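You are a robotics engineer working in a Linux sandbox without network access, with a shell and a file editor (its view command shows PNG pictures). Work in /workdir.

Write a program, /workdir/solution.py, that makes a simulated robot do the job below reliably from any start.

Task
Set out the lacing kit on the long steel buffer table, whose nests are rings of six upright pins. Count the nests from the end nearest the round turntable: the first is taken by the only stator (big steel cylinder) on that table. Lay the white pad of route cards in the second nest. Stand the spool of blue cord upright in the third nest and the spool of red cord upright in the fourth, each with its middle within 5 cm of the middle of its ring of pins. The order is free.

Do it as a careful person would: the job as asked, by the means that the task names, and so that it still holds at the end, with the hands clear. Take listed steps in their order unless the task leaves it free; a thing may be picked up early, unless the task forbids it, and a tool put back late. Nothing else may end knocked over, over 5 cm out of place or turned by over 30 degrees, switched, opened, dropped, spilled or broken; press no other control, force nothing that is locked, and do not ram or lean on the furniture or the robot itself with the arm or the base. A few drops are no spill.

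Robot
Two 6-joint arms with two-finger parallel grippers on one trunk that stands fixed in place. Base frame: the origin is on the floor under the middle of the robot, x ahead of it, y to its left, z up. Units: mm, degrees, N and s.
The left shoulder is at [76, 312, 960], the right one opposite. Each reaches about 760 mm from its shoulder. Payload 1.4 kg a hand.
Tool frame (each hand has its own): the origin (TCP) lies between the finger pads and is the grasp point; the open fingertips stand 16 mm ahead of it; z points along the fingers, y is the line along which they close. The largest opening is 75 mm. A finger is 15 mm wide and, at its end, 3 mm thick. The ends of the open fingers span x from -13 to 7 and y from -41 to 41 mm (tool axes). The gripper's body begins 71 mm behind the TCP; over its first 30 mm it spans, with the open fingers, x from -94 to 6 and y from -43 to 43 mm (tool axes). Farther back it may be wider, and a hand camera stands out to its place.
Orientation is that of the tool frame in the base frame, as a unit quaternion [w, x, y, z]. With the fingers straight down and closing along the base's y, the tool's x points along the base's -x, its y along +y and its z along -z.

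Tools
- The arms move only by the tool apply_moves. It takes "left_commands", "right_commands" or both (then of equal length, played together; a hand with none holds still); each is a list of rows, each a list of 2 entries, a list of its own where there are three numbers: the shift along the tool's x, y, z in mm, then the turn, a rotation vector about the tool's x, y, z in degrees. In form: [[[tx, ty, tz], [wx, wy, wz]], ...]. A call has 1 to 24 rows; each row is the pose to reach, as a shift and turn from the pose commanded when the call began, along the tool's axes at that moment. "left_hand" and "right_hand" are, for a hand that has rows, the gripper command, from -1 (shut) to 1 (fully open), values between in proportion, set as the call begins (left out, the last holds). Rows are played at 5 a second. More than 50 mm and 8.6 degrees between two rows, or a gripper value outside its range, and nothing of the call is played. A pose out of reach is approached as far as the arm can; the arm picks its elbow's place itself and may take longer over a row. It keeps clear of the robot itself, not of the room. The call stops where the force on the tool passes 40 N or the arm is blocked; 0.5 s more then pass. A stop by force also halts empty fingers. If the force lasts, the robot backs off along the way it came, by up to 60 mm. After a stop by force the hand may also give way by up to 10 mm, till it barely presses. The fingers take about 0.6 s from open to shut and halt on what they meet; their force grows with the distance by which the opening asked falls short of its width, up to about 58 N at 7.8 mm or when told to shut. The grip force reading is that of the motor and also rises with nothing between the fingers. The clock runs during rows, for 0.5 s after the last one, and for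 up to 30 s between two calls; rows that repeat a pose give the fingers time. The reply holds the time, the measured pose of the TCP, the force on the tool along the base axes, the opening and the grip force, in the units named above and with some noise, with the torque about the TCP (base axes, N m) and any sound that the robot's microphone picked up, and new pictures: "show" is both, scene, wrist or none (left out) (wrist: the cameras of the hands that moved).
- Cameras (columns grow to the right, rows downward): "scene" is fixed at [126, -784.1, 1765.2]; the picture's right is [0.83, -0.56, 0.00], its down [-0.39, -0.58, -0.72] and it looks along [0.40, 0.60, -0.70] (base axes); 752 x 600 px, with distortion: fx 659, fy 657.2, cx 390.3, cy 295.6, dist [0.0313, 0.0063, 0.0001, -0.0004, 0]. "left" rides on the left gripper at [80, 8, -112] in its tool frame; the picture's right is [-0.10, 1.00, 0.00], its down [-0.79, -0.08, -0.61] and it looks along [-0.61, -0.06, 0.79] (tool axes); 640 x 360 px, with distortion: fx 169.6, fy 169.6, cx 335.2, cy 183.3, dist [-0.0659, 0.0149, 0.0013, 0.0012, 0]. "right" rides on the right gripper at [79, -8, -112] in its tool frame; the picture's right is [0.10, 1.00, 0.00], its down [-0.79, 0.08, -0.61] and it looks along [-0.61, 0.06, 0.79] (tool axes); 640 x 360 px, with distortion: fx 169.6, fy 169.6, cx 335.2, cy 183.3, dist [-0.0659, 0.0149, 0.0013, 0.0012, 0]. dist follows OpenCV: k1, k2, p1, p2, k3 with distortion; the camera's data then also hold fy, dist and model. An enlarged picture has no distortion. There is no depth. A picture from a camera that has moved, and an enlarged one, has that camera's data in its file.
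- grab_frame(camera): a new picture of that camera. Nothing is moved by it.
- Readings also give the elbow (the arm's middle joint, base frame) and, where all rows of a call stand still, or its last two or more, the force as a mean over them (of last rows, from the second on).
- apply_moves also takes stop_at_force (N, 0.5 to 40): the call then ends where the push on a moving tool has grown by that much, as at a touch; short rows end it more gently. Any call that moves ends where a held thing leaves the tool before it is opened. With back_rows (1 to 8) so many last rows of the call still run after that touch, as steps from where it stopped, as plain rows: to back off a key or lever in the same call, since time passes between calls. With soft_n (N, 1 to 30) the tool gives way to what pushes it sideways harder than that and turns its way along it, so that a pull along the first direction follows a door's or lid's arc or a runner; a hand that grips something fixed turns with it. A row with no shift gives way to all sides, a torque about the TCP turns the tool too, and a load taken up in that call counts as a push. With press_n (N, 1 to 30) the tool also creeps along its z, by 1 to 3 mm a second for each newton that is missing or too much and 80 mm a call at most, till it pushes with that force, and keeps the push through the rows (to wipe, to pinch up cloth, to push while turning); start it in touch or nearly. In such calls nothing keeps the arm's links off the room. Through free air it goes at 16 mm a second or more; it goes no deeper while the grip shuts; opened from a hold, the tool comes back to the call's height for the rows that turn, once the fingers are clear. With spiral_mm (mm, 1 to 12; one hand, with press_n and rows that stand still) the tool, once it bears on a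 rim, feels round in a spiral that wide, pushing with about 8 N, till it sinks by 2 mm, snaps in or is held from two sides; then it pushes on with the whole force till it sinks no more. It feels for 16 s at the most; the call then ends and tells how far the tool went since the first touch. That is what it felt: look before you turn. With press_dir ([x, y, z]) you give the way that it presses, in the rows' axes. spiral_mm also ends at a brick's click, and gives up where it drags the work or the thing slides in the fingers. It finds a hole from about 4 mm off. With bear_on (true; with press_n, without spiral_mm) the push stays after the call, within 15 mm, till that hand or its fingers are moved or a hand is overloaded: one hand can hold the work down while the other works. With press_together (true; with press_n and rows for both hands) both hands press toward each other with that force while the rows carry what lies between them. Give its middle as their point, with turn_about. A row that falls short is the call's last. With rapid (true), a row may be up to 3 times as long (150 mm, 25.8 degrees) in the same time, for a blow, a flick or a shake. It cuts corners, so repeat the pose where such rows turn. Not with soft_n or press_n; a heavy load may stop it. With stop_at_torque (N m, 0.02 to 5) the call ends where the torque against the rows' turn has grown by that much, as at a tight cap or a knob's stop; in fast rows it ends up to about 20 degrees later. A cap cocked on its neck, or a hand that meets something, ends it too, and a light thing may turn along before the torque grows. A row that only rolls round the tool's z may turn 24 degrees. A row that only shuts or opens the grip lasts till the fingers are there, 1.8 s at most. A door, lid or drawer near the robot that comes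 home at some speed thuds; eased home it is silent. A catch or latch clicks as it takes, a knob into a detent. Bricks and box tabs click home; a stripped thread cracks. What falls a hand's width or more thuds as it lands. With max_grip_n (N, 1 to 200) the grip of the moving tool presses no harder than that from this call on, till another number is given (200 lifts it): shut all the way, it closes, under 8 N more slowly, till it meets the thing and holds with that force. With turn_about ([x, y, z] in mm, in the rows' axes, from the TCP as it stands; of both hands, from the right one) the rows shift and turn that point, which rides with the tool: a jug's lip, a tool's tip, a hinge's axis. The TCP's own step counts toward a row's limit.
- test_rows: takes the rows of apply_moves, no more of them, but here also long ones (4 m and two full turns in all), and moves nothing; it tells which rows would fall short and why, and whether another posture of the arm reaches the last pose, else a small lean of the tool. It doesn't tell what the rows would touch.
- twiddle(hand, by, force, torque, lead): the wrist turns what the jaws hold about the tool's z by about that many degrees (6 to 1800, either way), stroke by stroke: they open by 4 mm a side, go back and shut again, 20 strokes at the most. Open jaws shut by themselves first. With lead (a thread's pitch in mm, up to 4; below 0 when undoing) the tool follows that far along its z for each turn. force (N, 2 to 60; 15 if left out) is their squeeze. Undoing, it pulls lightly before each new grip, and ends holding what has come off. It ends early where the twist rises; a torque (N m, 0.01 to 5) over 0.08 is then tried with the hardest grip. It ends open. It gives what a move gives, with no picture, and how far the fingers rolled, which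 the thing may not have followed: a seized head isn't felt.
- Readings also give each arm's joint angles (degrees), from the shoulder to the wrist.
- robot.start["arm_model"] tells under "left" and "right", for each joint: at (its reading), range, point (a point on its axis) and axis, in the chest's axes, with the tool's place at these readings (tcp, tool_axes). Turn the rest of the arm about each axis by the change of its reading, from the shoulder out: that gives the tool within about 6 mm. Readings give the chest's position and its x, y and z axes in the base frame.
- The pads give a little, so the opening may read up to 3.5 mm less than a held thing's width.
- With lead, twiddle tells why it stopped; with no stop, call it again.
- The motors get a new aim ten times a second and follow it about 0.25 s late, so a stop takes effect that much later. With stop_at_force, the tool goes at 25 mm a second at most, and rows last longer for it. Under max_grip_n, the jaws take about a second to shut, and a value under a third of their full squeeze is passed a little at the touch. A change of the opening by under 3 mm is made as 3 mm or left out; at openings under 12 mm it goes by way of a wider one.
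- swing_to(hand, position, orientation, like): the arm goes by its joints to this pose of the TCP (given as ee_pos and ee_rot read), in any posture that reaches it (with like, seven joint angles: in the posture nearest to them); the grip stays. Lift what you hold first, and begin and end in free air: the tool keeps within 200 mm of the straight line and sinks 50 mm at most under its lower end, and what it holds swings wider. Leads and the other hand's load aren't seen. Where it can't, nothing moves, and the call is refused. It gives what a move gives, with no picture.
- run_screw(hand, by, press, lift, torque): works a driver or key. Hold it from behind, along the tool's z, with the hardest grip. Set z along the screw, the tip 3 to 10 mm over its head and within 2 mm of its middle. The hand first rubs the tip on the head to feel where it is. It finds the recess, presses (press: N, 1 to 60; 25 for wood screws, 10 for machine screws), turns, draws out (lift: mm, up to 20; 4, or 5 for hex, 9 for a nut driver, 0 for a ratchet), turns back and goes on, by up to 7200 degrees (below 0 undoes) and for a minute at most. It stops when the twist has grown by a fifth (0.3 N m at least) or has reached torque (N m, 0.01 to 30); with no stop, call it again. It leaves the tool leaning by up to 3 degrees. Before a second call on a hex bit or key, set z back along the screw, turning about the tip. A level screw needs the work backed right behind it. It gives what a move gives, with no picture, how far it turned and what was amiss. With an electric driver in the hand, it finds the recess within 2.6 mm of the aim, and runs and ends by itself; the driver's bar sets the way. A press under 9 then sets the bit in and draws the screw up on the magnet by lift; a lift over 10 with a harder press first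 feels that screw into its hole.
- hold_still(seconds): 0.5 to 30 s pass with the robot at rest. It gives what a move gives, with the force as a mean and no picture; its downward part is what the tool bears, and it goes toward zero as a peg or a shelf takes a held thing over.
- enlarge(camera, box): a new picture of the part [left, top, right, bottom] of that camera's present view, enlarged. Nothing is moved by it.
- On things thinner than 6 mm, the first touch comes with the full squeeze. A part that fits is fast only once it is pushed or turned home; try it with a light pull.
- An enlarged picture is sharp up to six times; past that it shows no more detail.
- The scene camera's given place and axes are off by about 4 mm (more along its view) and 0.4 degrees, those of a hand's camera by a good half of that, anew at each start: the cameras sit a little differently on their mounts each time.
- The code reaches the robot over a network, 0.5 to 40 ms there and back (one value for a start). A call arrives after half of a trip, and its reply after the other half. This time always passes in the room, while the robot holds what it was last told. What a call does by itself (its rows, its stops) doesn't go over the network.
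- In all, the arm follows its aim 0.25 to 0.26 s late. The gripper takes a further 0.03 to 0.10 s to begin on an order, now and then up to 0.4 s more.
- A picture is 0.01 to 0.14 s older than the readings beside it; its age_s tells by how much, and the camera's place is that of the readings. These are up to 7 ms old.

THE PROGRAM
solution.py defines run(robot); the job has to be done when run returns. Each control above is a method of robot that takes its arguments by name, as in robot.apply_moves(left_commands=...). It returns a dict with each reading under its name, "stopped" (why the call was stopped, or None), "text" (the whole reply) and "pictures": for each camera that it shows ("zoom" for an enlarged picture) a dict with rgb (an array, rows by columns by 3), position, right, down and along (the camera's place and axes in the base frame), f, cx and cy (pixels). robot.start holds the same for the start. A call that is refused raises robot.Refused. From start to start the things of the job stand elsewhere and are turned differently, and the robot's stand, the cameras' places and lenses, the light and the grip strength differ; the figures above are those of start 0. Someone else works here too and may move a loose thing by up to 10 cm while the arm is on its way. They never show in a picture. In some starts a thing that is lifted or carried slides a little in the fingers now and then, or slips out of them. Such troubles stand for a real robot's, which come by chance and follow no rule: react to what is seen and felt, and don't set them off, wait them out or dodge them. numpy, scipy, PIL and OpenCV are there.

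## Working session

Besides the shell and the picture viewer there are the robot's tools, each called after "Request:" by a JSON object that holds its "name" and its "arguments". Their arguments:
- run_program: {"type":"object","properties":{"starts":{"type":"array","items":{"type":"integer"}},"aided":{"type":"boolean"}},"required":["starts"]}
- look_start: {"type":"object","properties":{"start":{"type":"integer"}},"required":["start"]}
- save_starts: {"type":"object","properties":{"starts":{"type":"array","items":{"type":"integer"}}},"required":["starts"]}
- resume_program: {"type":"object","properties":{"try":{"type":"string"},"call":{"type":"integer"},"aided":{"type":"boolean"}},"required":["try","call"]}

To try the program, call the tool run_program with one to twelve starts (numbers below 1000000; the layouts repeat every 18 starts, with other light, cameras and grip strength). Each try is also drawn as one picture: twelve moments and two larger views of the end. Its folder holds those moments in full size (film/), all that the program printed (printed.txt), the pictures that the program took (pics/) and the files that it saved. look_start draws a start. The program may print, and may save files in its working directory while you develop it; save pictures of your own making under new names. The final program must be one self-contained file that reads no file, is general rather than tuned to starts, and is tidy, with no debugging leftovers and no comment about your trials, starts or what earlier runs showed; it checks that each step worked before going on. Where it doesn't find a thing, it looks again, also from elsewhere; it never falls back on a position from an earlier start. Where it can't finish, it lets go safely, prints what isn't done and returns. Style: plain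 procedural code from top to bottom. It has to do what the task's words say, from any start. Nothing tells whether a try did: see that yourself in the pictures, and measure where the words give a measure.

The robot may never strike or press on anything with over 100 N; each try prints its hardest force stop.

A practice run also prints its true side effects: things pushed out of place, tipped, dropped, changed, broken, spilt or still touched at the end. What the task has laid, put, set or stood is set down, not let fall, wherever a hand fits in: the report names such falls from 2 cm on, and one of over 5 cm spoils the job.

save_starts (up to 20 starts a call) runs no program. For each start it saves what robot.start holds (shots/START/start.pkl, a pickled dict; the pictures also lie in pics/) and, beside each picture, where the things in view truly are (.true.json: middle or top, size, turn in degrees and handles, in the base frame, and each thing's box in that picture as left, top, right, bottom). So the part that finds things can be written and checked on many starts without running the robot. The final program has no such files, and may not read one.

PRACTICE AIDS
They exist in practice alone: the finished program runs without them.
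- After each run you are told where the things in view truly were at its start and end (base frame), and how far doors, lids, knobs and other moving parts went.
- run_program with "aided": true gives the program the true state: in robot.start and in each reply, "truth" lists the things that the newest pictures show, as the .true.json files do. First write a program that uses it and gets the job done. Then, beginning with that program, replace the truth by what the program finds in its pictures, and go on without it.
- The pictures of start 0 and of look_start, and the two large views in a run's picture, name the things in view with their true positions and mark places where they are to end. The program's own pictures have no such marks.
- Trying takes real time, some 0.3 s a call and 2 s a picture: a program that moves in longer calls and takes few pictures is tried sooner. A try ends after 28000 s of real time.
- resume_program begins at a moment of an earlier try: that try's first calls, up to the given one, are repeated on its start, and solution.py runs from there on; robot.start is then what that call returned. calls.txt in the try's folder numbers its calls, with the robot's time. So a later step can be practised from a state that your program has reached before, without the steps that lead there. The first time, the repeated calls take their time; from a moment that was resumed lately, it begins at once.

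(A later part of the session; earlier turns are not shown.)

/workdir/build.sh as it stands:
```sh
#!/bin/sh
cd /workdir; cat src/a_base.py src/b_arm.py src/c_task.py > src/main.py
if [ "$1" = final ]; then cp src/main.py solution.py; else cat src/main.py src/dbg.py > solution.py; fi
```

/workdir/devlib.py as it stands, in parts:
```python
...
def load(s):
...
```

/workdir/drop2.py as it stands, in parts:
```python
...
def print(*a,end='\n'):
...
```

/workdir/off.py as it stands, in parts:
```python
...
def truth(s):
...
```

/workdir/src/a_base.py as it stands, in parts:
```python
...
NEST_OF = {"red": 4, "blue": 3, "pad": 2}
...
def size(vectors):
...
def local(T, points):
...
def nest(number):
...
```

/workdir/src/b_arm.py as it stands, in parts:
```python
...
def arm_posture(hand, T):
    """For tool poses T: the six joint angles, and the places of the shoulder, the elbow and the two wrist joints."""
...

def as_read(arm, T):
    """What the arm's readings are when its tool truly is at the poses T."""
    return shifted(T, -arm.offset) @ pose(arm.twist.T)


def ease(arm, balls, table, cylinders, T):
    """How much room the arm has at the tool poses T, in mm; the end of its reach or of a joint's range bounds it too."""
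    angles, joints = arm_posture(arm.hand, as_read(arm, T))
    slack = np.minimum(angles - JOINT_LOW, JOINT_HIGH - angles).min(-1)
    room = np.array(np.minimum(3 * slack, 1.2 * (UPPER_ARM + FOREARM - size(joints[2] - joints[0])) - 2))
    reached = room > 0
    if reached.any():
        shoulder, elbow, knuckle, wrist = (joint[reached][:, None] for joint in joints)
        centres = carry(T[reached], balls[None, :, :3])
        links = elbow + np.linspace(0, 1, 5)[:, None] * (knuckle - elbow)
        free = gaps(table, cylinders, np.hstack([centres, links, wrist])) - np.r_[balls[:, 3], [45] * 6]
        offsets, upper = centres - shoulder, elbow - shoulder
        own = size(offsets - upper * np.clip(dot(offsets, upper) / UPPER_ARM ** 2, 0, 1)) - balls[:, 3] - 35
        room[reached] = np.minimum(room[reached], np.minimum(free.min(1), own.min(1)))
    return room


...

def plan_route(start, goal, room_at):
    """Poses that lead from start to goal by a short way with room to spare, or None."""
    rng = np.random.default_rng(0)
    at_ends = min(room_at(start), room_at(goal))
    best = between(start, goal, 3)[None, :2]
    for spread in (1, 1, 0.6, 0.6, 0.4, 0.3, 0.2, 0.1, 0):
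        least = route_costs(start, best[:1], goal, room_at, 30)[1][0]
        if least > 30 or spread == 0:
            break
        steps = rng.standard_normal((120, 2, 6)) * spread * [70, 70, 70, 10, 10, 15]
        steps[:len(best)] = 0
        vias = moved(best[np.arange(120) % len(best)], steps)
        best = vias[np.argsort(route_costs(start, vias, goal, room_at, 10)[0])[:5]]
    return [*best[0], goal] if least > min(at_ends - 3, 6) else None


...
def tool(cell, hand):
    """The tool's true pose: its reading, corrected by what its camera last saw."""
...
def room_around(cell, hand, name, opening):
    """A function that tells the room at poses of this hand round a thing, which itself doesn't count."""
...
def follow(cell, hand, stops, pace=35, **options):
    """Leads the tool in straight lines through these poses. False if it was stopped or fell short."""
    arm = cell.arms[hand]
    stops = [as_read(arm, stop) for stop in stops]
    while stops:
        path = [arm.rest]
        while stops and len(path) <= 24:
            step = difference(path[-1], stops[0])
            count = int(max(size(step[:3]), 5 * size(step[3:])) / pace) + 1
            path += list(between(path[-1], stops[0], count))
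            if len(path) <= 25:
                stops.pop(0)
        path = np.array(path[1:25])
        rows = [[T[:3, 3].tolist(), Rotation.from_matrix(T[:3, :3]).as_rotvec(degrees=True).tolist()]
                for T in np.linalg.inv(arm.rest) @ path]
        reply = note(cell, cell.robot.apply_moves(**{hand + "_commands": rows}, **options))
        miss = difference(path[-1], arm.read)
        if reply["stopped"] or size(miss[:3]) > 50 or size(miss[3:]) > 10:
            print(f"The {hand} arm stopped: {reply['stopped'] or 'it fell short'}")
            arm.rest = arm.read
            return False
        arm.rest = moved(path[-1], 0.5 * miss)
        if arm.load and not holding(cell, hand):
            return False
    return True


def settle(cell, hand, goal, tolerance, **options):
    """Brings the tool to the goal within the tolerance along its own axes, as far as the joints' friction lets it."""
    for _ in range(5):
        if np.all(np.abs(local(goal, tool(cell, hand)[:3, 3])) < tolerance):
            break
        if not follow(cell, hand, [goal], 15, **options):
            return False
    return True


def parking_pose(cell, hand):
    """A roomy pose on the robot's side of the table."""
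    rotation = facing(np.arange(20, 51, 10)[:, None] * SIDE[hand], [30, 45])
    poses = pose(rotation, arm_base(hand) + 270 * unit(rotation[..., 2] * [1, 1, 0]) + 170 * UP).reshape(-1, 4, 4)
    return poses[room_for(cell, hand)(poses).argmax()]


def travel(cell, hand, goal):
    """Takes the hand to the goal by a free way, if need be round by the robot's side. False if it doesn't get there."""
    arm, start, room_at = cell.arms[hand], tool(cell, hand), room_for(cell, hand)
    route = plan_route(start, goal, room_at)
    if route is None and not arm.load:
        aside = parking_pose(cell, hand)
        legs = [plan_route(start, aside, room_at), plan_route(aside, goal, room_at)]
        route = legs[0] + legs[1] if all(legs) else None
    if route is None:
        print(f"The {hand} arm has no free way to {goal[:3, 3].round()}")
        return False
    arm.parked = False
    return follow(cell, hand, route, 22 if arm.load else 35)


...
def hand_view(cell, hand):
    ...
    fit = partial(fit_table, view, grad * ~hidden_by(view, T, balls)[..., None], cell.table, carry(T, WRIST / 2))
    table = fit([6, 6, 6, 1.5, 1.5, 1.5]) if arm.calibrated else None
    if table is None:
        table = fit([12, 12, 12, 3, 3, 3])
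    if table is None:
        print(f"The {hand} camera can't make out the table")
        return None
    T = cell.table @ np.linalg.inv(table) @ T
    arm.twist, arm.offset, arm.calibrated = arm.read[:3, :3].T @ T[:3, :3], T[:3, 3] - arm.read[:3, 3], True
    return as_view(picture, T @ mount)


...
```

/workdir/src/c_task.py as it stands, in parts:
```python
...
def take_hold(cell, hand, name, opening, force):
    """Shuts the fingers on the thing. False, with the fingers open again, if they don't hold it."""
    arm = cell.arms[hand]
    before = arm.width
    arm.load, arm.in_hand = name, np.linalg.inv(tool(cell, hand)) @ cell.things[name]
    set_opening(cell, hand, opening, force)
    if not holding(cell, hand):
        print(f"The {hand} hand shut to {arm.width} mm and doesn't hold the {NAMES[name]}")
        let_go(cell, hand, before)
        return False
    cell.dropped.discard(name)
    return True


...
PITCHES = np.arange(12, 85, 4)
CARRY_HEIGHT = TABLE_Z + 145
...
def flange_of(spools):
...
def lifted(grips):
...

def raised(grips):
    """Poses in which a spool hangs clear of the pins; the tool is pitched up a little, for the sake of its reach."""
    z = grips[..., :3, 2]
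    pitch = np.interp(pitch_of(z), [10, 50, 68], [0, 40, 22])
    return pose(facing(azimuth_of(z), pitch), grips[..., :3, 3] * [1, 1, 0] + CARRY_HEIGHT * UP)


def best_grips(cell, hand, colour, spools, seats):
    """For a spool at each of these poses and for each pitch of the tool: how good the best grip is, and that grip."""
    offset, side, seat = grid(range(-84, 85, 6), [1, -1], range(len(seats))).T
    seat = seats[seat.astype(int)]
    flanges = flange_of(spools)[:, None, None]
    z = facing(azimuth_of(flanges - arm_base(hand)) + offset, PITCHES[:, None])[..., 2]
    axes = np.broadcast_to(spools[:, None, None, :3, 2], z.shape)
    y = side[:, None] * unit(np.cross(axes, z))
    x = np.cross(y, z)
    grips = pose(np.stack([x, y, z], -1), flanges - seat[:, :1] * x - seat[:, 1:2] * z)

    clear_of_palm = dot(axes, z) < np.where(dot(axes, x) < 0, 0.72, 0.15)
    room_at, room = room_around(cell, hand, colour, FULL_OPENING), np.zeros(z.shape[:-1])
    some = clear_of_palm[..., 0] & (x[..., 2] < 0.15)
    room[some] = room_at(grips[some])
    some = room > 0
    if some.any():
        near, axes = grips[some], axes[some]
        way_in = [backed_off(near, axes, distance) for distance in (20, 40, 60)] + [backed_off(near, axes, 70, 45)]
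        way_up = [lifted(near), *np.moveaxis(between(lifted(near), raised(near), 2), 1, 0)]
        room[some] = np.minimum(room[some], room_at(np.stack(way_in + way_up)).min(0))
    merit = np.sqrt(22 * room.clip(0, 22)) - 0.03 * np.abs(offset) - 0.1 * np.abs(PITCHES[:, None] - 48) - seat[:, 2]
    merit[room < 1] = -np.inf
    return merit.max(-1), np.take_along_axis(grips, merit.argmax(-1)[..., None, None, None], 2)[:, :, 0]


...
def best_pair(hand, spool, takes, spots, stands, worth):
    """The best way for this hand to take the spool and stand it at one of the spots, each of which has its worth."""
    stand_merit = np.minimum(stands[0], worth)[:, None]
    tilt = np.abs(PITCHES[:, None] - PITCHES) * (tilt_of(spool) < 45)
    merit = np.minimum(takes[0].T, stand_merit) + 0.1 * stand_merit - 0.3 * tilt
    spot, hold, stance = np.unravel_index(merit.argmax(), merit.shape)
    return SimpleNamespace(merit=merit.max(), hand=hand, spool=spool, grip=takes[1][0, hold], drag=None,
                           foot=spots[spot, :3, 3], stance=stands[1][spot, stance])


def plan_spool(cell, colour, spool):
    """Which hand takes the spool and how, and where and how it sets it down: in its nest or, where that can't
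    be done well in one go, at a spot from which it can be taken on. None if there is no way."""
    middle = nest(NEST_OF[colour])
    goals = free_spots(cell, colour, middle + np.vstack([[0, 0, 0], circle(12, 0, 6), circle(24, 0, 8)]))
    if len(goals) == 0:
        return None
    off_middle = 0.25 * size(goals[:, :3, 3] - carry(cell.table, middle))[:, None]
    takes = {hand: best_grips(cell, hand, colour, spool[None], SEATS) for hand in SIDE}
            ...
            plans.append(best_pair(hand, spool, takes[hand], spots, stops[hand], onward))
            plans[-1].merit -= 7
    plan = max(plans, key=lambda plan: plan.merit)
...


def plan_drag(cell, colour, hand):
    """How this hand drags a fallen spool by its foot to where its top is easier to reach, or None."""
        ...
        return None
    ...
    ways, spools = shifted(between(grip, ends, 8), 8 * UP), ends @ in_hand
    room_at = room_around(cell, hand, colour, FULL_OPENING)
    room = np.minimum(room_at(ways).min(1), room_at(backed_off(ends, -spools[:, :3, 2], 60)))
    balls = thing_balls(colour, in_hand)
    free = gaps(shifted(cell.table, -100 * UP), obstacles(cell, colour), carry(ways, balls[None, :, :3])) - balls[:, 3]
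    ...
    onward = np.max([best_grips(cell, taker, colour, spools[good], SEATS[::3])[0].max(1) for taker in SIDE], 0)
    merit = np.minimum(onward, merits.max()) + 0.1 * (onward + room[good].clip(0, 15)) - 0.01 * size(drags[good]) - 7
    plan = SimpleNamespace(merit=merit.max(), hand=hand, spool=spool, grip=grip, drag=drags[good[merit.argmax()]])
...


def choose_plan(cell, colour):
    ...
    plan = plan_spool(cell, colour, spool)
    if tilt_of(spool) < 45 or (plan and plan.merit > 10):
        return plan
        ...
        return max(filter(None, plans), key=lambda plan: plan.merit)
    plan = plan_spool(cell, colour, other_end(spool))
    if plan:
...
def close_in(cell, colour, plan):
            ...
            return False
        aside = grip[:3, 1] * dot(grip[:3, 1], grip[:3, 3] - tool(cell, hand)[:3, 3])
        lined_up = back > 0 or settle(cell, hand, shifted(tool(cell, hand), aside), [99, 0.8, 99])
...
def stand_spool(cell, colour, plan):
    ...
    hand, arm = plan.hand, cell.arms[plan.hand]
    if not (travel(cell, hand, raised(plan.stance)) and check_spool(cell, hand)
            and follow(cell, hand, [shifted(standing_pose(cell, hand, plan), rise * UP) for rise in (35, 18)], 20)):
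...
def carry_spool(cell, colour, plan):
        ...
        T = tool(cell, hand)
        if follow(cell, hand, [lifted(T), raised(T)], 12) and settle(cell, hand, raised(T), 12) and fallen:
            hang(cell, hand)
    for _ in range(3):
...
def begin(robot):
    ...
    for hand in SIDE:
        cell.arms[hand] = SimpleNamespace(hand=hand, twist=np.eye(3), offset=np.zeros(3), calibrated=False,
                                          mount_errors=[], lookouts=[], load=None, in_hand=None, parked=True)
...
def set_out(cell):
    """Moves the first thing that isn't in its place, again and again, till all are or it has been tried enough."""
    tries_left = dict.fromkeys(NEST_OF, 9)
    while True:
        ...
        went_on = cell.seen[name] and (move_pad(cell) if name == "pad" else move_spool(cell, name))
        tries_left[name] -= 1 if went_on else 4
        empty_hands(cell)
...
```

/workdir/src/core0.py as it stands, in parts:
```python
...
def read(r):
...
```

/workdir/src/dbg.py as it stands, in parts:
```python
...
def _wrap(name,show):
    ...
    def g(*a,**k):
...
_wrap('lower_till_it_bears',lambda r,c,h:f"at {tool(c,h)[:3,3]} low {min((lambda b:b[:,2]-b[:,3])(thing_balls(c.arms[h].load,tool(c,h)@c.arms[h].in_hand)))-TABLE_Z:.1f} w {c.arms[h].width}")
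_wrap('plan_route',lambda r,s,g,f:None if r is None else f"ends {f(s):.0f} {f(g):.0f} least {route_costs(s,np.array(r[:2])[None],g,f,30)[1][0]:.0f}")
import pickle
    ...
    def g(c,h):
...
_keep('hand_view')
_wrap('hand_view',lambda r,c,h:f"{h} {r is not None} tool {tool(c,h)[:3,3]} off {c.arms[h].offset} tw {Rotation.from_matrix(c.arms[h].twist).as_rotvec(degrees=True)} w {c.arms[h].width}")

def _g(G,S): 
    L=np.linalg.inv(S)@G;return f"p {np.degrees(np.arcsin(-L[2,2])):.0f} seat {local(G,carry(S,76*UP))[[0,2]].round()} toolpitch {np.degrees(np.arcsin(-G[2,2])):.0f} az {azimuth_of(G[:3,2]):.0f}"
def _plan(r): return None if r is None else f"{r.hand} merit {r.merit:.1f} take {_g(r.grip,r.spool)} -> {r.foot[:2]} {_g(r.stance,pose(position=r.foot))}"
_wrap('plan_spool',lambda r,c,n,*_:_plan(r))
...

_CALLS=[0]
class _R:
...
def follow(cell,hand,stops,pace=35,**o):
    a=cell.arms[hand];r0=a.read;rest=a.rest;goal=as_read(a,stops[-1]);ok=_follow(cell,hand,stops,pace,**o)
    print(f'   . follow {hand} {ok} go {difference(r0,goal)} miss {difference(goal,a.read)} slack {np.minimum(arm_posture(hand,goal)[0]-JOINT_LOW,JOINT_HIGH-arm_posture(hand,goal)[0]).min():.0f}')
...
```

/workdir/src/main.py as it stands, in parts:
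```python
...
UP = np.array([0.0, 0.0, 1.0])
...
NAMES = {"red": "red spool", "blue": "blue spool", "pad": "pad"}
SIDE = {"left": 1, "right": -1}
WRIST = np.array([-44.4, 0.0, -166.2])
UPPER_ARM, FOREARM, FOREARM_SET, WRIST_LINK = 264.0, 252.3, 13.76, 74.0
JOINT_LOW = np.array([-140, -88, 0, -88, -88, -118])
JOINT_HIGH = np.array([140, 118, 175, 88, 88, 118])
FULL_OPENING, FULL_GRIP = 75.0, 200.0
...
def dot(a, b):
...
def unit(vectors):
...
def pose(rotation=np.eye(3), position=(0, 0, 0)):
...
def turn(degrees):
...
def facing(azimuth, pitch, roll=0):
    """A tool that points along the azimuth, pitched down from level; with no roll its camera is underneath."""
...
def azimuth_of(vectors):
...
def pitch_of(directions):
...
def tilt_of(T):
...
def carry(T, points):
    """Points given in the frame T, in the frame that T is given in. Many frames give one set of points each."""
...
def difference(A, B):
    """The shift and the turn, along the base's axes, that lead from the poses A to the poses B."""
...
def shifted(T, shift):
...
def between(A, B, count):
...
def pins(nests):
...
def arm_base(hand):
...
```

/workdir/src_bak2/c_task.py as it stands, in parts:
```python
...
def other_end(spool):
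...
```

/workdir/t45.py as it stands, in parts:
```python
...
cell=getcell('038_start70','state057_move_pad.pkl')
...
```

```bash
cd /workdir; python - <<'EOF'
s=open('src/c_task.py').read()
old=s[s.index('def raised(grips):'):s.index('def best_grips(')]
new='''def raised(grips, relief):
    """Poses in which a spool hangs clear of the pins. With a relief of 0 it stays upright, for the arm sags a
    little; up to a relief of 1 the tool is pitched up more and more, for the sake of its reach."""
    z = grips[..., :3, 2]
    pitch = (1 - relief) * (pitch_of(z) - 3) + relief * np.interp(pitch_of(z), [10, 50, 68], [0, 40, 22])
    return pose(facing(azimuth_of(z), pitch), grips[..., :3, 3] * [1, 1, 0] + CARRY_HEIGHT * UP)


def carrying_pose(cell, hand, grip):
    """The pose over this grip in which the held spool is as upright as the arm's reach allows."""
    poses = raised(grip, np.linspace(0, 1, 6))
    return poses[np.minimum(room_around(cell, hand, cell.arms[hand].load, FULL_OPENING)(poses), 10).argmax()]


'''
s=s.replace(old,new)
s=s.replace('''    room_at, room = room_around(cell, hand, colour, FULL_OPENING), np.zeros(z.shape[:-1])
    some = clear''','''    room_at = room_around(cell, hand, colour, FULL_OPENING)
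    room, upright = np.zeros((2, *z.shape[:-1]))
    some = clear''')
s=s.replace('''between(lifted(near), raised(near), 2), 1, 0)]
        room[some] = np.minimum(room[some], room_at(np.stack(way_in + way_up)).min(0))
    merit = np.sqrt(22 * room.clip(0, 22)) - 0.03 * np.abs(offset) - 0.1 * np.abs(PITCHES[:, None] - 48) - seat[:, 2]
''','''between(lifted(near), raised(near, 1), 2), 1, 0)]
        room[some] = np.minimum(room[some], room_at(np.stack(way_in + way_up)).min(0))
        upright[some] = room_at(raised(near, 0)).clip(0, 10) * (axes[:, 2] > 0.9)
    merit = (np.sqrt(22 * room.clip(0, 22)) + 0.25 * upright - seat[:, 2]
             - 0.03 * np.abs(offset) - 0.1 * np.abs(PITCHES[:, None] - 48))
''')
s=s.replace("travel(cell, hand, raised(plan.stance))","travel(cell, hand, carrying_pose(cell, hand, plan.stance))")
s=s.replace('''        if follow(cell, hand, [lifted(T), raised(T)], 12) and settle(cell, hand, raised(T), 12) and fallen:
''','''        over = raised(T, 1) if fallen else carrying_pose(cell, hand, T)
        if follow(cell, hand, [lifted(T), over], 12) and settle(cell, hand, over, 12) and fallen:
''')
s=s.replace("plans[-1].merit -= 7","plans[-1].merit -= 8")
open('src/c_task.py','w').write(s)
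s=open('src/b_arm.py').read()
s=s.replace('''def plan_route(start, goal, room_at):
    """Poses that lead from start to goal by a short way with room to spare, or None."""''','''def plan_route(start, goal, room_at, sway=10):
    """Poses that lead from start to goal by a short way with room to spare, or None. On the way the tool may lean
    by some times the sway."""''')
s=s.replace("[70, 70, 70, 10, 10, 15]","[70, 70, 70, sway, sway, 15]")
s=s.replace("    route = plan_route(start, goal, room_at)\n    if route is None and not arm.load:","    route = plan_route(start, goal, room_at, 0) if arm.load in (\"red\", \"blue\") else None\n    route = route or plan_route(start, goal, room_at)\n    if route is None and not arm.load:")
open('src/b_arm.py','w').write(s)
s=open('src/dbg.py').read()
s=s.replace("lambda r,s,g,f:None if r is None else f\"ends","lambda r,s,g,f,*_:None if r is None else f\"z {r[0][2,3]:.0f} {r[1][2,3]:.0f} ends")
s=s.replace("_CALLS=[0]","_wrap('carrying_pose',lambda r,c,h,g:f'relief {pitch_of(g[:3,2])-pitch_of(r[:3,2]):.1f} tilt {tilt_of(r@c.arms[h].in_hand):.1f}')\n_CALLS=[0]")
open('src/dbg.py','w').write(s)
EOF
./build.sh; cat t28.py | head -30; ls shots | wc -l; ls shots/0
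```

```text
import re,glob,sys
import numpy as np
np.set_printoptions(suppress=True,precision=0,linewidth=200)
def vec(s): return np.array([float(x) for x in s.split()])
for pre in sys.argv[1:]:
  for run in sorted(glob.glob(f'runs/{pre}*')):
    out=[];cur=None
    for l in open(run+'/log.txt'):
        m=re.search(r'plan_spool (\w+) merit ([\d.-]+) take p (\d+) seat \[(.*?)\]',l)
        if m: seat=vec(m[4]);p=m[3];h=m[1][0]
        if 'take_hold True' in l and ' w 6' in l: cur=[f'{h}p{p}',seat];out.append(cur)
        m=re.search(r'check_spool (\w+) flange \[(.*?)\].*tilt (\d+)',l)
        if m and cur: cur.append(f"{(vec(m[2])[[0,2]]-cur[1]).round()}t{m[3]}")
        m=re.search(r'stopped in row (\d+).*left the tool',l)
        if m and cur and 'arm stopped' in l: cur.append(f'OUT@{m[1]}'+('carry' if carry else 'lift'))
        if 'take_hold' in l: carry=False
        if 'stand_spool' in l: carry=True
    big=any('OUT' in str(c) or any(np.hypot(*vec(x[1:x.index(']')]))>8 for x in c[2:] if x[0]=='[') for c in out)
    if big: print(run[5:],' | '.join(' '.join(str(x) for x in c) for c in out))
    else: print(run[5:],'-')
94
cell.pkl
pics
start.pkl
```

```bash
cd /workdir; cat > t54.py <<'EOF'
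exec(open('off.py').read())
if len(sys.argv)>1: exec(open(sys.argv[1]+'/a_base.py').read()+open(sys.argv[1]+'/b_arm.py').read()+open(sys.argv[1]+'/c_task.py').read())
n=0;T0=time.time()
for s in range(18):
    c=pickle.load(open(f'shots/{s}/cell.pkl','rb'))
    if isinstance(c,dict): c=SimpleNamespace(**c)
    c.dropped=set();t,sp=truth(s);c.table=t
    for k in ('red','blue'): c.things[k]=pose(position=sp[k])
    out=[]
    for k in ('red','blue'):
        for _ in range(3):
            p=plan_spool(c,k,c.things[k]);n+=1
            if p is None: out.append('NONE');break
            c.arms[p.hand].load=k
            rel=lambda g:(pitch_of(g[:3,2])-pitch_of((carrying_pose(c,p.hand,g) if len(sys.argv)==1 else raised(g))[:3,2]))
            out.append(f"{k[0]}{p.hand[0]} m{p.merit:.0f} p{pitch_of(p.grip[:3,2]):.0f}-{rel(p.grip):.0f}>{pitch_of(p.stance[:3,2]):.0f}-{rel(p.stance):.0f} s{local(p.grip,flange_of(p.spool))[0]:.0f}")
            c.arms[p.hand].load=None
            c.things[k]=pose(position=p.foot)
            if size(local(t,p.foot)-nest(NEST_OF[k]))<30: break
    print(s,' | '.join(out))
print(n,time.time()-T0)
EOF
export OMP_NUM_THREADS=1; (python t54.py src_bak6 > /tmp/o.txt &  python t54.py > /tmp/n.txt; wait); cat /tmp/o.txt; cat /tmp/n.txt
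```

```text
0 rr m22 p52-14>52-14 s-10 | bl m-1 p28-10>28-10 s-4 | br m21 p32-10>32-10 s-17
1 rr m19 p32-10>32-10 s-10 | bl m15 p36-10>36-10 s-17 | br m21 p32-10>32-10 s-17
2 rr m24 p52-14>52-14 s-17 | bl m15 p36-10>36-10 s-17 | br m21 p32-10>32-10 s-17
3 rr m24 p48-10>48-10 s-17 | br m16 p28-10>28-10 s-17
4 rr m13 p36-10>36-10 s-4 | bl m15 p36-10>36-10 s-17 | br m21 p32-10>32-10 s-17
5 rr m22 p48-10>48-10 s-10 | br m20 p32-10>32-10 s-10
6 rr m21 p32-10>32-10 s-17 | bl m15 p36-10>36-10 s-17 | br m21 p32-10>32-10 s-17
7 rr m22 p44-10>44-10 s-17 | br m19 p32-10>32-10 s-4
8 rr m16 p44-10>44-10 s-2 | bl m15 p36-10>36-10 s-17 | br m21 p32-10>32-10 s-17
9 rr m23 p52-14>52-14 s-17 | br m21 p32-10>32-10 s-17
10 rr m24 p48-10>48-10 s-17 | br m17 p28-10>28-10 s-17
11 rr m23 p48-10>48-10 s-17 | bl m16 p44-10>44-10 s-17 | br m23 p40-10>40-10 s-17
12 rr m22 p40-10>40-10 s-17 | bl m15 p36-10>36-10 s-17 | br m21 p32-10>32-10 s-17
13 rr m4 p20-10>24-10 s-4 | bl m8 p24-10>24-10 s-2 | br m11 p16-10>28-10 s-17
14 rr m24 p48-10>48-10 s-17 | bl m-1 p28-10>28-10 s-2 | br m21 p32-10>32-10 s-17
15 rr m24 p52-14>52-14 s-17 | br m23 p44-10>44-10 s-17
16 rr m24 p48-10>48-10 s-17 | bl m18 p32-10>32-10 s-17
17 rr m20 p44-10>44-10 s-17 | br m15 p32-10>32-10 s-17
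46 55.66572308540344
0 rr m22 p40-3>40-3 s-17 | bl m-1 p24-3>24-3 s-2 | br m23 p28-3>32-3 s-17
1 rr m22 p32-3>32-3 s-10 | bl m16 p32-3>32-3 s-17 | br m23 p28-3>32-3 s-17
2 rr m25 p40-3>40-3 s-17 | bl m16 p32-3>32-3 s-17 | br m23 p28-3>32-3 s-17
3 rr m26 p44-3>44-3 s-17 | br m16 p28-9>28-3 s-17
4 rr m15 p32-3>32-3 s-4 | bl m16 p32-3>32-3 s-17 | br m23 p28-3>32-3 s-17
5 rr m24 p48-3>48-7 s-10 | br m22 p32-4>32-3 s-4
6 rr m24 p32-3>32-3 s-17 | bl m16 p32-3>32-3 s-17 | br m23 p28-3>32-3 s-17
7 rr m22 p36-3>36-3 s-17 | br m22 p32-3>32-3 s-4
8 rr m19 p44-3>44-3 s-2 | bl m16 p32-3>32-3 s-17 | br m23 p28-3>32-3 s-17
9 rr m26 p48-3>48-3 s-10 | br m24 p32-4>32-3 s-17
10 rr m27 p44-3>44-3 s-17 | br m18 p28-6>28-3 s-17
11 rr m26 p48-3>48-3 s-17 | bl m18 p40-3>40-3 s-17 | br m25 p36-3>36-3 s-17
12 rr m24 p40-3>40-3 s-10 | bl m16 p32-3>32-3 s-17 | br m23 p28-3>32-3 s-17
13 rr m5 p20-9>20-3 s-4 | bl m7 p24-3>24-3 s-2 | br m13 p12-4>28-3 s-7
14 rr m27 p44-3>44-3 s-17 | bl m0 p20-3>20-3 s-4 | br m23 p28-3>32-3 s-17
15 rr m26 p48-3>48-4 s-17 | br m25 p40-4>40-3 s-17
16 rr m27 p48-3>48-3 s-17 | bl m18 p32-3>32-7 s-17
17 rr m20 p44-9>44-3 s-17 | br m15 p24-3>28-3 s-7
46 59.555217027664185
```

```bash
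cd /workdir; a=$(grep -n "drags the fallen" runs/043_start8/log.txt | head -1 | cut -d: -f1); sed -n "$a,$((a+76))p" runs/043_start8/log.txt | grep -v "find\|plan_" | sed 's/| right_ee_pos.*| right_elbow//' | tr -s ' ' | cut -c1-420
```

```text
The left hand drags the fallen blue spool by [-20. 0.]
 . follow left True go [ 273.3 -374.6 19.9 78.6 34.1 -113.1] miss [-2.9 0.2 3.9 -0.5 -0.4 0. ] slack 33
 . view017 . hand_view left True tool [ 501.4 131.8 1152.5] off [-3.6 -5.3 9.7] tw [-3.6 -0.2 -1.7] w 74.9
 . follow left True go [ 9.2 2. -59.9 4.8 16.9 -3.2] miss [-0.2 0.6 2.8 -0.3 -0.4 0.1] slack 17
 . view018 . hand_view left True tool [ 512.3 133.5 1092.3] off [-1.7 -6.3 6.6] tw [-3.9 0.3 -1.3] w 74.9
 . follow left True go [ 2.9 -1.8 -17. 1.7 5.9 -0.3] miss [-1. -1.4 0.4 0.2 0. -0.2] slack 8
 . view019 . hand_view left True tool [ 515.2 129.7 1074.6] off [-0.7 -6.9 5.5] tw [-3.6 0.5 -1.1] w 74.9
 . follow left True go [ 12.5 -3. -38.7 2.4 7.4 0.7] miss [-4.6 1.1 12.9 -0.8 -2.6 -0.3] slack -9
 . follow left True go [ 4.6 -1.1 -12.9 0.8 2.6 0.3] miss [-3.5 1.3 5.3 -0.7 -1.6 -0.3] slack -9
 . follow left True go [ 3.5 -1.3 -5.3 0.7 1.6 0.3] miss [-3.8 1.4 4.4 -0.5 -1.3 -0.3] slack -9
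 . follow left True go [ 3.8 -1.4 -4.4 0.5 1.3 0.3] miss [-3.2 1.1 0.7 -0.5 -1.3 -0.3] slack -9
 . follow left True go [ 3.2 -1.1 -0.7 0.5 1.3 0.3] miss [-3.2 1. 0.3 -0.4 -1.3 -0.3] slack -9
 . follow left True go [ 3.2 -1. -0.3 0.4 1.3 0.3] miss [-2. 1.6 -1.2 -0.5 -1. -0.2] slack -9
 . take_hold True w 68.9 f 20.4 at [ 525.6 127.8 1035.1] inhand [-6.8 2.7 1.7]
The left arm stopped: it fell short
 . follow left False go [-20. 0. 12. -0. 0. -20.] miss [ 20. 0. -12. 0. -0. 20.] slack 5
 . text time_s: 180.9 | left_ee_pos: [526.3, 134.7, 1029.6] | left_ee_rot: [0.113, 0.822, 0.553, 0.073] | left_contact_force: [-2.0, -0.3, 0.0] | left_wrist_torque: [-0.02, -0.03, 0.02] | left_gripper_width: 68.9 | left_grip_force: 19.6 | left_joint angles: [24.7, 44.6, 0.0, 32.4, 87.5, 90.4, -87.4] | left_elbow: [247.0, 214.2, 1148.2] | left hand out of reach, approached as far as the arm can: row 1 (row 1: joint 4 
 . lower_till_it_bears at [ 524.7 128.1 1034.1] low -3.5 w 68.9
 . follow left True go [-21.3 8.5 111.1 -9.9 -25. -0. ] miss [ 5.3 -0.7 -16.5 0.5 1.9 0.4] slack 31
 . view020 . hand_view left True tool [ 507.9 140. 1127.6] off [-1.1 -3.2 9.2] tw [-3.4 -0.1 -1.4] w 74.9
The left hand drags the fallen blue spool by [-20. -40.]
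 . follow left True go [ -4.7 -13.4 19.9 -114.6 38.4 126.4] miss [-0.6 0. 0.2 0.1 -0.1 -0.3] slack 37
 . view021 . hand_view left True tool [ 503.6 127.7 1148.4] off [-0.1 -2.4 9.8] tw [ 3.1 -1.5 -0.8] w 74.9
 . follow left True go [ 2.8 -2.2 -56.6 5.1 22.6 0.8] miss [ 0.8 -1. 0.4 -0. -0.5 -0. ] slack 7
 . follow left True go [-0.8 1. -0.4 0. 0.5 0. ] miss [ 1. -0.7 0.2 -0. -0.2 0. ] slack 7
 . view022 . hand_view left True tool [ 509.1 124.9 1086.4] off [ 1.5 -2.3 4.1] tw [ 3.6 -1.7 -0.8] w 74.9
 . follow left True go [ 1.2 -0.2 -12.8 1.3 6.1 0.1] miss [-0.6 0. 5.8 -0.9 -2.5 0. ] slack -9
 . follow left True go [ 0.6 -0. -5.8 0.9 2.5 -0. ] miss [-1.9 1. 2.8 -0.7 -1.8 0.1] slack -9
 . view023 . hand_view left True tool [ 509.5 124.9 1075.4] off [ 2.6 -3.2 3.1] tw [ 3.3 -1.6 -1. ] w 74.9
 . follow left True go [ 1.1 -0.4 0.3 0. 0. 0. ] miss [-0.2 0. -3.4 0.1 -0.1 0. ] slack -1
 . follow left True go [ 0.2 -0. 3.4 -0.1 0.1 -0. ] miss [-0.4 0.4 -2.9 0.1 0.1 0. ] slack -1
 . follow left True go [ 0.4 -0.4 2.9 -0.1 -0.1 -0. ] miss [-0.5 0.5 -1.7 -0. -0. -0. ] slack -1
 . follow left True go [ 0.5 -0.5 1.7 0. 0. 0. ] miss [-0.5 0.5 -1.7 -0. -0. -0. ] slack -1
 . follow left True go [ 0.5 -0.5 1.7 0. 0. 0. ] miss [-0.9 0. 0.4 -0. -0.2 0. ] slack -1
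 . follow left True go [ 10.8 -3.2 -42.7 2.7 9.3 0. ] miss [-11.3 3.7 38. -2.6 -8.9 0. ] slack -13
 . follow left True go [ 11.3 -3.7 -38. 2.6 8.9 -0. ] miss [-11. 3.4 33.6 -2.5 -8.2 0.1] slack -13
 . follow left True go [ 11. -3.4 -33.6 2.5 8.2 -0.1] miss [-10.5 3.5 28.8 -2.2 -7.5 0.1] slack -13
 . follow left True go [ 10.5 -3.5 -28.8 2.2 7.5 -0.1] miss [-9.6 2.9 28.6 -2.3 -7.3 0.1] slack -13
 . follow left True go [ 9.6 -2.9 -28.6 2.3 7.3 -0.1] miss [-9.1 2.8 22.8 -2.1 -6.7 0.1] slack -13
 . follow left True go [ 9.1 -2.8 -22.8 2.1 6.7 -0.1] miss [-9.3 2.9 20.3 -2. -6.4 0.2] slack -13
The left hand shut to 61.1 mm and doesn't hold the blue spool
 . take_hold False w 74.9 f 0.0 at [ 515.6 121.1 1062.2] inhand [-1.8 -1.8 24.4]
 . follow left True go [-12.4 5.4 85.5 -4.3 -20.9 -0.7] miss [-8.4 2.4 14. -2. -3.9 0. ] slack 24
 . follow left True go [-261.2 378. -31.7 64.7 10.4 9.6] miss [-4.7 0.2 -9.8 -1.3 -2.6 0.5] slack 43
 . move_spool at call 122
The left hand drags the fallen blue spool by [-20. -20.]
 . follow left True go [ 282.8 -373.8 26.9 83.5 36.3 -114.9] miss [-2.4 -1.4 1. -0.2 -0.7 -0.2] slack 29
 . view024 . hand_view left True tool [ 504. 130.5 1154.4] off [-2.7 -4.5 10.5] tw [-3.2 -0.3 -1.6] w 74.9
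 . follow left True go [ 10.4 1.5 -61.8 7.8 22.3 -1.2] miss [-2.3 -0.3 7.4 -0.3 -1.7 0.1] slack 8
 . follow left True go [ 2.3 0.3 -7.4 0.3 1.7 -0.1] miss [-1.4 0.4 5.5 -0.2 -1.2 0. ] slack 8
 . follow left True go [ 1.4 -0.4 -5.5 0.2 1.2 -0. ] miss [ 0. -0.4 0.7 0.2 -0.3 -0.2] slack 8
 . view025 . hand_view left True tool [ 516.1 129.6 1088.8] off [-1.3 -6.7 5.9] tw [-3.6 0.2 -1.2] w 74.9
 . follow left True go [ 1.2 0.2 -12.8 1.4 5.9 0.6] miss [ 0.3 -0.9 6.1 -0.5 -2.3 -0.5] slack -6
 . follow left True go [-0.3 0.9 -6.1 0.5 2.3 0.5] miss [-0.6 0.2 -4.6 0. -0.6 -0.3] slack -6
 . follow left True go [ 0.6 -0.2 4.6 -0. 0.6 0.3] miss [-0.7 0.5 -5.4 0.1 -0.5 -0.3] slack -6
```

```bash
cd /workdir; cat > t55.py <<'EOF'
exec(open('off.py').read())
import re,os
def unrolled(hand, T):
    z = T[..., :3, 2]
    side = np.cross(UP, T[..., :3, 3] + T[..., :3, :3] @ WRIST - arm_base(hand))
    x = unit(np.cross(side, z))
    return np.stack([x, np.cross(z, x), z], -1)
def plane(hand,T):
    return turn(azimuth_of(T[:3,3]+T[:3,:3]@WRIST-arm_base(hand))*UP)
E=[]
for r in sorted(glob.glob('runs/03[18]_start*')+glob.glob('runs/04[13]_start*')):
    last={}
    for m in re.finditer(r'view(\d+)   \. hand_view (\w+) True tool \[(.*?)\] off \[(.*?)\] tw \[(.*?)\]',open(r+'/log.txt').read()):
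        h=m[2];T=pickle.load(open(f'{r}/view{m[1]}.pkl','rb'))['tool'];off=np.array(m[4].split(),float);tw=turn(np.array(m[5].split(),float))
        Rd=pose(T[:3,:3]@tw.T,T[:3,3]-off)
        if h in last:
            T0,R0=last[h];d=difference(R0,Rd);W=T0[:3,:3]@R0[:3,:3].T
            if size(d[3:])>20:
                ang=lambda R:size(Rotation.from_matrix(R@T[:3,:3].T).as_rotvec(degrees=True))
                e=[size(d[3:]),ang(Rd[:3,:3]),ang(Rd[:3,:3]@R0[:3,:3].T@T0[:3,:3]),ang(W@Rd[:3,:3])]
                for f in (unrolled,plane):
                    F0,F=f(h,R0),f(h,Rd);e.append(ang(F@F0.T@W@F0@F.T@Rd[:3,:3]))
                e+=[size(off),size(Rd[:3,3]+T0[:3,3]-R0[:3,3]-T[:3,3])]
                F0,F=unrolled(h,R0),unrolled(h,Rd);Rp=F@F0.T@W@F0@F.T@Rd[:3,:3]
                for k in (0.3,0.6,1):
                    w=WRIST*k;o=carry(T0,w)-carry(R0,w);e.append(size(carry(Rd,w)+o-Rp@w-T[:3,3]))
                E.append(e)
        last[h]=(T,Rd)
E=np.array(E);print(len(E),'turn none tool base unrolled plane | none const w.3 w.6 w1')
for lo,hi in((20,60),(60,110),(110,181)):
    s=E[(E[:,0]>lo)&(E[:,0]<=hi)];print(lo,len(s),np.sqrt((s**2).mean(0)),s.max(0))
EOF
python t55.py
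```

```text
340 turn none tool base unrolled plane | none const w.3 w.6 w1
20 165 [38.4  3.4  1.4  2.   1.1  1.6 11.5  5.2  4.5  4.   3.7] [59.3  6.6  4.5  6.1  4.4  6.6 32.7 17.2 16.  16.2 16.7]
60 126 [78.9  3.6  2.1  3.3  1.6  2.7 12.6  7.7  6.8  6.2  5.9] [109.   10.4   8.8  13.4   9.8  12.7  46.3  29.2  29.1  29.2  29.6]
110 49 [128.1   3.3   3.1   2.7   1.5   2.6  12.4   6.7   5.8   5.2   5.2] [180.    6.7   7.    7.1   4.3   7.3  23.5  12.2   9.7   9.6  14. ]
```

```bash
cd /workdir; a=$(grep -n "drags the fallen" runs/043_start8/log.txt | sed -n 4p | cut -d: -f1); sed -n "$((a-6)),\$p" runs/043_start8/log.txt | grep -v "plan_route\|hand_view\|find red\|find pad\|text" | tr -s ' ' | cut -c1-170 | awk '!/follow/ || /False/ || /go \[ ?-?[0-9]{2,}/' | head -70
```

```text
 . find blue [ 551.9 43.9 1033.9] tilt 90 yaw 17 rel [ 15.8 -66.3 33.9]
 . move_spool at call 279
 . plan_spool None
 . plan_drag left merit -3.6 take p 52 seat [-4. 2.] toolpitch 36 az 3 drag [-100. 80. 0. 0. 0. -20.]
 . plan_drag right merit -4.8 take p 52 seat [-4. 2.] toolpitch 36 az 29 drag [-40. 20. 0. 0. 0. 40.]
The left hand drags the fallen blue spool by [-100. 80.]
 . follow left True go [ 276.1 -455.6 6.1 -20.1 -3.7 -33.7] miss [-0.6 0.9 2.5 0.2 -0.5 0.4] slack 24
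 . find blue [ 552.2 44.1 1033.5] tilt 90 yaw 18 rel [ 16.1 -66.1 33.5]
 . follow left True go [ 10. 2.4 -58.4 0.2 1.1 -2.5] miss [ 0.3 -0.8 -8.1 0.5 0.8 0.3] slack 42
 . find blue [ 552.4 44.1 1033. ] tilt 90 yaw 18 rel [ 16.3 -66.1 33. ]
 . find blue [ 552.9 44. 1032.4] tilt 90 yaw 18 rel [ 16.7 -66.1 32.4]
 . follow left True go [ 23.5 -5.5 -38.2 0.3 0.3 -0. ] miss [-0.4 0.6 3.3 0.1 -0.2 0.4] slack 51
 . take_hold True w 68.9 f 19.7 at [ 551.1 43. 1032.9] inhand [-0.2 0.4 2.7]
 . follow left True go [-100. 80. 12. -0. 0. -20.] miss [ 1.9 0.6 -11.6 0.5 2. 0.1] slack 64
 . lower_till_it_bears at [ 457.8 121.6 1031.4] low -7.1 w 68.9
 . follow left True go [-34.7 20.4 102.3 0. 0. -0. ] miss [-3.3 0.1 -5.1 0.3 0.3 0.1] slack 44
 . find blue [ 461.4 125.8 1031.7] tilt 90 yaw -5 rel [-74.9 15.5 31.7]
 . plan_spool left merit 3.1 take p -33 seat [-4. 2.] toolpitch 56 az -15 -> [516.2 89.1] p 36 seat [-17. -12.] toolpitch 36 az -31
 . plan_drag left merit 5.7 take p 42 seat [-2. -4.] toolpitch 48 az -5 drag [-20. 0. 0. 0. 0. 0.]
 . plan_drag right merit -1.1 take p 77 seat [-2. -4.] toolpitch 12 az -1 drag [-20. 0. 0. 0. 0. 0.]
The left hand drags the fallen blue spool by [-20. 0.]
 . follow left True go [ 12.3 -15.9 8.8 17.6 5.3 -4.6] miss [-0.5 1.6 -2.9 -0.1 0.4 0. ] slack 25
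 . find blue [ 461.4 126.1 1031.7] tilt 90 yaw -5 rel [-74.9 15.8 31.7]
 . find blue [ 460.8 126.1 1033.3] tilt 90 yaw -5 rel [-75.4 15.8 33.3]
 . find blue [ 460.6 126. 1033.1] tilt 90 yaw -5 rel [-75.7 15.8 33.1]
 . follow left True go [ 21.9 -1.3 -38.7 0.5 4.6 0. ] miss [-3.3 1.4 -0. -0.1 -0.1 -0.1] slack 44
 . take_hold True w 68.9 f 20.9 at [ 461.2 126.8 1028.2] inhand [-3. -1.1 -3.1]
 . follow left True go [-20. 0. 12. -0. 0. 0.] miss [ 1.8 1.4 -9.3 0.2 1.6 -0.4] slack 42
 . lower_till_it_bears at [ 444.6 127.5 1028.3] low -4.7 w 68.9
 . follow left True go [-34.5 4. 105.8 -0.5 -4.5 -0. ] miss [-1.3 0.7 -1.3 -0.5 -0.8 -0. ] slack 26
 . find blue [ 446.4 128.9 1031.9] tilt 90 yaw -6 rel [-89.9 18.6 31.9]
 . plan_spool left merit 4.9 take p -42 seat [-4. 2.] toolpitch 48 az -9 -> [516.2 89.1] p 36 seat [-17. -12.] toolpitch 36 az -31
 . plan_drag left merit 5.1 take p 42 seat [-2. -4.] toolpitch 48 az -6 drag [ 0. -20. 0. 0. 0. -20.]
 . plan_drag right merit 3.9 take p 78 seat [-10. -12.] toolpitch 12 az -6 drag [0. 0. 0. 0. 0. 0.]
The left hand drags the fallen blue spool by [ 0. -20.]
 . find blue [ 446.2 129. 1031.9] tilt 90 yaw -6 rel [-90.1 18.7 31.9]
 . find blue [ 445.3 129.4 1034.1] tilt 90 yaw -6 rel [-91. 19.1 34.1]
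 . find blue [ 445.5 129.1 1033.9] tilt 90 yaw -6 rel [-90.8 18.8 33.9]
 . follow left True go [ 20.6 -2.5 -38.1 0.1 4.2 -0.2] miss [-1.8 1.6 3. -0.2 -0.3 0.1] slack 45
 . take_hold True w 68.4 f 19.5 at [ 449.1 128.9 1029.7] inhand [-1. -0.5 -4.8]
 . lower_till_it_bears at [ 453. 106.4 1029.6] low -3.2 w 68.4
 . follow left True go [-31.7 15.3 105.5 -1.7 -3.5 0. ] miss [-0.6 1. -4.1 -0. 0.1 -0.4] slack 30
 . find blue [ 450. 106.1 1032.2] tilt 90 yaw -26 rel [-86.2 -4.2 32.2]
 . plan_spool left merit 3.8 take p -34 seat [-4. 2.] toolpitch 56 az -32 -> [516.2 89.1] p 36 seat [-17. -12.] toolpitch 36 az -31
 . plan_drag left merit 5.4 take p 42 seat [-7. -4.] toolpitch 48 az -26 drag [ 0. 20. 0. 0. 0. 0.]
 . plan_drag right merit -10.8 take p 9 seat [-3. 7.] toolpitch 60 az 46 drag [0. 0. 0. 0. 0. 0.]
The left hand drags the fallen blue spool by [ 0. 20.]
 . find blue [ 450.2 106.1 1032.1] tilt 90 yaw -26 rel [-86. -4.2 32.1]
 . find blue [ 450.4 106.2 1033.4] tilt 90 yaw -26 rel [-85.8 -4.2 33.4]
 . find blue [ 449.8 106.3 1033.7] tilt 90 yaw -26 rel [-86.5 -4. 33.7]
 . follow left True go [ 19.7 -10. -37.4 2. 3.2 -0.3] miss [-0.9 1.2 -1.4 -0.3 0.2 0.4] slack 48
 . take_hold True w 68.6 f 19.5 at [ 448.3 107.3 1024.7] inhand [-7.4 -0.8 -5.5]
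 . lower_till_it_bears at [ 450.2 123. 1024.5] low -3.5 w 68.6
 . follow left True go [-31.3 15.5 105.6 -1.9 -3.8 -0. ] miss [-2.8 2. -1.5 -0.2 -0.8 -0.3] slack 31
 . find blue [ 451.3 123.3 1033.1] tilt 90 yaw -25 rel [-85. 12.9 33.1]
 . follow left True go [-180.8 365.4 3.9 3.5 -13.5 75.5] miss [-3.6 -0.6 2. -0. -0.1 0.1] slack 42
 . find blue [ 450.6 123.4 1033.8] tilt 90 yaw -26 rel [-85.7 13.1 33.8]
 . move_pad at call 352
The pad's nest isn't free
 . find blue [ 450.9 123.9 1033.2] tilt 90 yaw -26 rel [-85.4 13.5 33.2]
 . move_pad at call 353
The pad's nest isn't free
 . find blue [ 450.8 123.7 1033.5] tilt 90 yaw -26 rel [-85.5 13.4 33.5]
 . move_pad at call 354
The pad's nest isn't free
 . find blue [ 450.5 123.2 1034.1] tilt 90 yaw -26 rel [-85.8 12.9 34.1]
The red spool is in nest 4
Not done: the blue spool hasn't been set down in nest 3
Not done: the pad hasn't been set down in nest 2
```

```bash
cd /workdir; python - <<'EOF'
s=open('src/b_arm.py').read()
old=s[s.index('def as_read(arm, T):'):s.index('    reached = room > 0')]
new='''def wrist_frame(hand, T):
    """The wrist's place, and the tool's axes as they would be without the roll of the last joint."""
    z, wrist = T[..., :3, 2], T[..., :3, 3] + T[..., :3, :3] @ WRIST
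    x = unit(np.cross(np.cross(UP, wrist - arm_base(hand)), z))
    return wrist, np.stack([x, np.cross(z, x), z], -1)


def corrected(arm, T, sign=1):
    """The true poses for these readings or, with a sign of -1, the readings for these true poses. The readings'
    error is a shift of the wrist and a twist along its axes."""
    wrist, axes = wrist_frame(arm.hand, T)
    rotation = turn(sign * axes @ arm.twist) @ T[..., :3, :3]
    return pose(rotation, wrist + sign * arm.offset - rotation @ WRIST)


def reach_left(arm, T):
    """How far the tool poses T are from the end of the arm's reach or of a joint's range, in mm; and its joints."""
    angles, joints = arm_posture(arm.hand, corrected(arm, T, -1))
    slack = np.minimum(angles - JOINT_LOW, JOINT_HIGH - angles).min(-1)
    return np.array(np.minimum(3 * slack, 1.2 * (UPPER_ARM + FOREARM - size(joints[2] - joints[0])) - 2)), joints


def ease(arm, balls, table, cylinders, T):
    """How much room and reach the arm has at the tool poses T, in mm."""
    room, joints = reach_left(arm, T)
'''
s=s.replace(old,new)
s=s.replace('''    arm = cell.arms[hand]
    return shifted(arm.read @ pose(arm.twist), arm.offset)
''','''    return corrected(cell.arms[hand], cell.arms[hand].read)
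''')
s=s.replace("stops = [as_read(arm, stop) for stop in stops]","stops = [corrected(arm, stop, -1) for stop in stops]")
s=s.replace('''    arm.twist, arm.offset, arm.calibrated = arm.read[:3, :3].T @ T[:3, :3], T[:3, 3] - arm.read[:3, 3], True
''','''    wrist, axes = wrist_frame(hand, arm.read)
    arm.twist, arm.offset, arm.calibrated = difference(arm.read, T)[3:] @ axes, carry(T, WRIST) - wrist, True
''')
old=s[s.index('def settle('):s.index('def parking_pose(')]
new='''def settle(cell, hand, goal, tolerance, **options):
    """Brings the tool to the goal within the tolerance along its own axes, as far as the joints' friction lets it.
    False if it stays well short."""
    for tries_left in range(5, -1, -1):
        excess = (np.abs(local(goal, tool(cell, hand)[:3, 3])) - tolerance).max()
        if excess < 0 or tries_left == 0 or (excess > 12 and tries_left < 4):
            return excess < 5
        if not follow(cell, hand, [goal], 15, **options):
            return False


'''
s=s.replace(old,new)
open('src/b_arm.py','w').write(s)

s=open('src/c_task.py').read()
s=s.replace("twist=np.eye(3)","twist=np.zeros(3)")
s=s.replace('''        aside = grip[:3, 1] * dot(''','''        if reach_left(cell.arms[hand], grip)[0] < -6:
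            print(f"The {hand} hand can't reach the {NAMES[colour]} this way")
            return False
        aside = grip[:3, 1] * dot(''')
s=s.replace('''    return SimpleNamespace(merit=merit.max(), hand=hand, spool=spool, grip=takes[1][0, hold], drag=None,
                           foot=spots[spot, :3, 3], stance=stands[1][spot, stance])''','''    return SimpleNamespace(merit=merit.max(), hand=hand, spool=spool, grip=takes[1][0, hold], drag=None,
                           grip_merit=takes[0][0, hold], foot=spots[spot, :3, 3], stance=stands[1][spot, stance])''')
s=s.replace("- 0.01 * size(drags[good]) - 7","- 0.01 * size(drags[good])")
old=s[s.index("    if tilt_of(spool) < 45 or (plan and plan.merit > 10):"):s.index("    plan = plan_spool(cell, colour, other_end(spool))")]
new='''    if tilt_of(spool) < 45 or (plan and plan.grip_merit > 4):
        return plan
    drag = max(filter(None, (plan_drag(cell, colour, hand) for hand in SIDE)), key=lambda plan: plan.merit, default=None)
    if drag and (plan is None or drag.merit > plan.grip_merit + 7):
        return drag
    if plan:
        return plan
'''
s=s.replace(old,new)
s=s.replace("tries_left = dict.fromkeys(NEST_OF, 9)","tries_left = dict.fromkeys(NEST_OF, 12)").replace("1 if went_on else 4","1 if went_on else 6")
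open('src/c_task.py','w').write(s)
s=open('src/dbg.py').read()
s=s.replace("{Rotation.from_matrix(c.arms[h].twist).as_rotvec(degrees=True)}","{c.arms[h].twist}").replace("as_read(a,stops[-1])","corrected(a,stops[-1],-1)")
s=s.replace("merit {r.merit:.1f} take {_g(r.grip,r.spool)} ->","merit {r.merit:.1f}/{r.grip_merit:.1f} take {_g(r.grip,r.spool)} ->")
s=s.replace("_CALLS=[0]","_settle=settle\ndef settle(c,h,g,t,**o):\n    r=_settle(c,h,g,t,**o)\n    if not r: print('   . SETTLE FAILED',local(g,tool(c,h)[:3,3]),t)\n    return r\n_CALLS=[0]")
open('src/dbg.py','w').write(s)
EOF
grep -n "as_read\|\.twist\|\.offset" src/[abc]_*.py src/dbg.py; ./build.sh; cat > /tmp/t.py <<'EOF'
exec(open('off.py').read())
rng=np.random.default_rng(0);E=[]
for i in range(300):
    arm=SimpleNamespace(hand='left',twist=rng.normal(0,2,3),offset=rng.normal(0,6,3))
    T=pose(facing(rng.uniform(-60,40),rng.uniform(0,80),rng.uniform(-90,90)),[520,100,1060])
    E.append(difference(T,corrected(arm,corrected(arm,T,-1))))
print(np.abs(E).max(0).round(2).tolist(),np.std(E,0).round(2).tolist())
EOF
python /tmp/t.py
```

```text
src/b_arm.py:115:    rotation = turn(sign * axes @ arm.twist) @ T[..., :3, :3]
src/b_arm.py:116:    return pose(rotation, wrist + sign * arm.offset - rotation @ WRIST)
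src/b_arm.py:320:    arm.twist, arm.offset, arm.calibrated = difference(arm.read, T)[3:] @ axes, carry(T, WRIST) - wrist, True
src/dbg.py:31:_wrap('hand_view',lambda r,c,h:f"{h} {r is not None} tool {tool(c,h)[:3,3]} off {c.arms[h].offset} tw {c.arms[h].twist} w {c.arms[h].width}")
[0.93, 2.1, 2.11, 0.66, 0.66, 0.71] [0.21, 0.28, 0.22, 0.07, 0.09, 0.08]
```

```bash
cd /workdir; python - <<'EOF'
s=open('src/b_arm.py').read()
s=s.replace('''    """The true poses for these readings or, with a sign of -1, the readings for these true poses. The readings'
    error is a shift of the wrist and a twist along its axes."""''','''    """The true poses for these readings or, with a sign of -1, roughly the readings for these true poses.
    The readings' error is a shift of the wrist and a twist about its axes."""''')
s=s.replace('''def reach_left(arm, T):''','''def as_read(arm, T):
    """What the arm's readings are when its tool truly is at the pose T."""
    rough = corrected(arm, T, -1)
    return rough @ np.linalg.inv(corrected(arm, rough)) @ T


def reach_left(arm, T):''')
s=s.replace("stops = [corrected(arm, stop, -1) for stop in stops]","stops = [as_read(arm, stop) for stop in stops]")
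open('src/b_arm.py','w').write(s)
EOF
./build.sh; sed -i 's/corrected(arm,T,-1)/as_read(arm,T)/' /tmp/t.py; python /tmp/t.py
cat > turn.py <<'EOF'

_take=take_hold;_TK=[0]
def take_hold(cell,hand,name,*a):
    r=_take(cell,hand,name,*a)
    if name=='pad':
        ang=[12,22,32][int(cell.table[0,3]*1000)%3];print('FAKE',ang)
        cell.arms[hand].in_hand=pose(turn([0,-ang,0]))@cell.arms[hand].in_hand
    return r
EOF
cat turn.py >> solution.py
```

```text
[0.12, 0.23, 0.18, 0.11, 0.04, 0.05] [0.02, 0.02, 0.02, 0.01, 0.01, 0.01]
```

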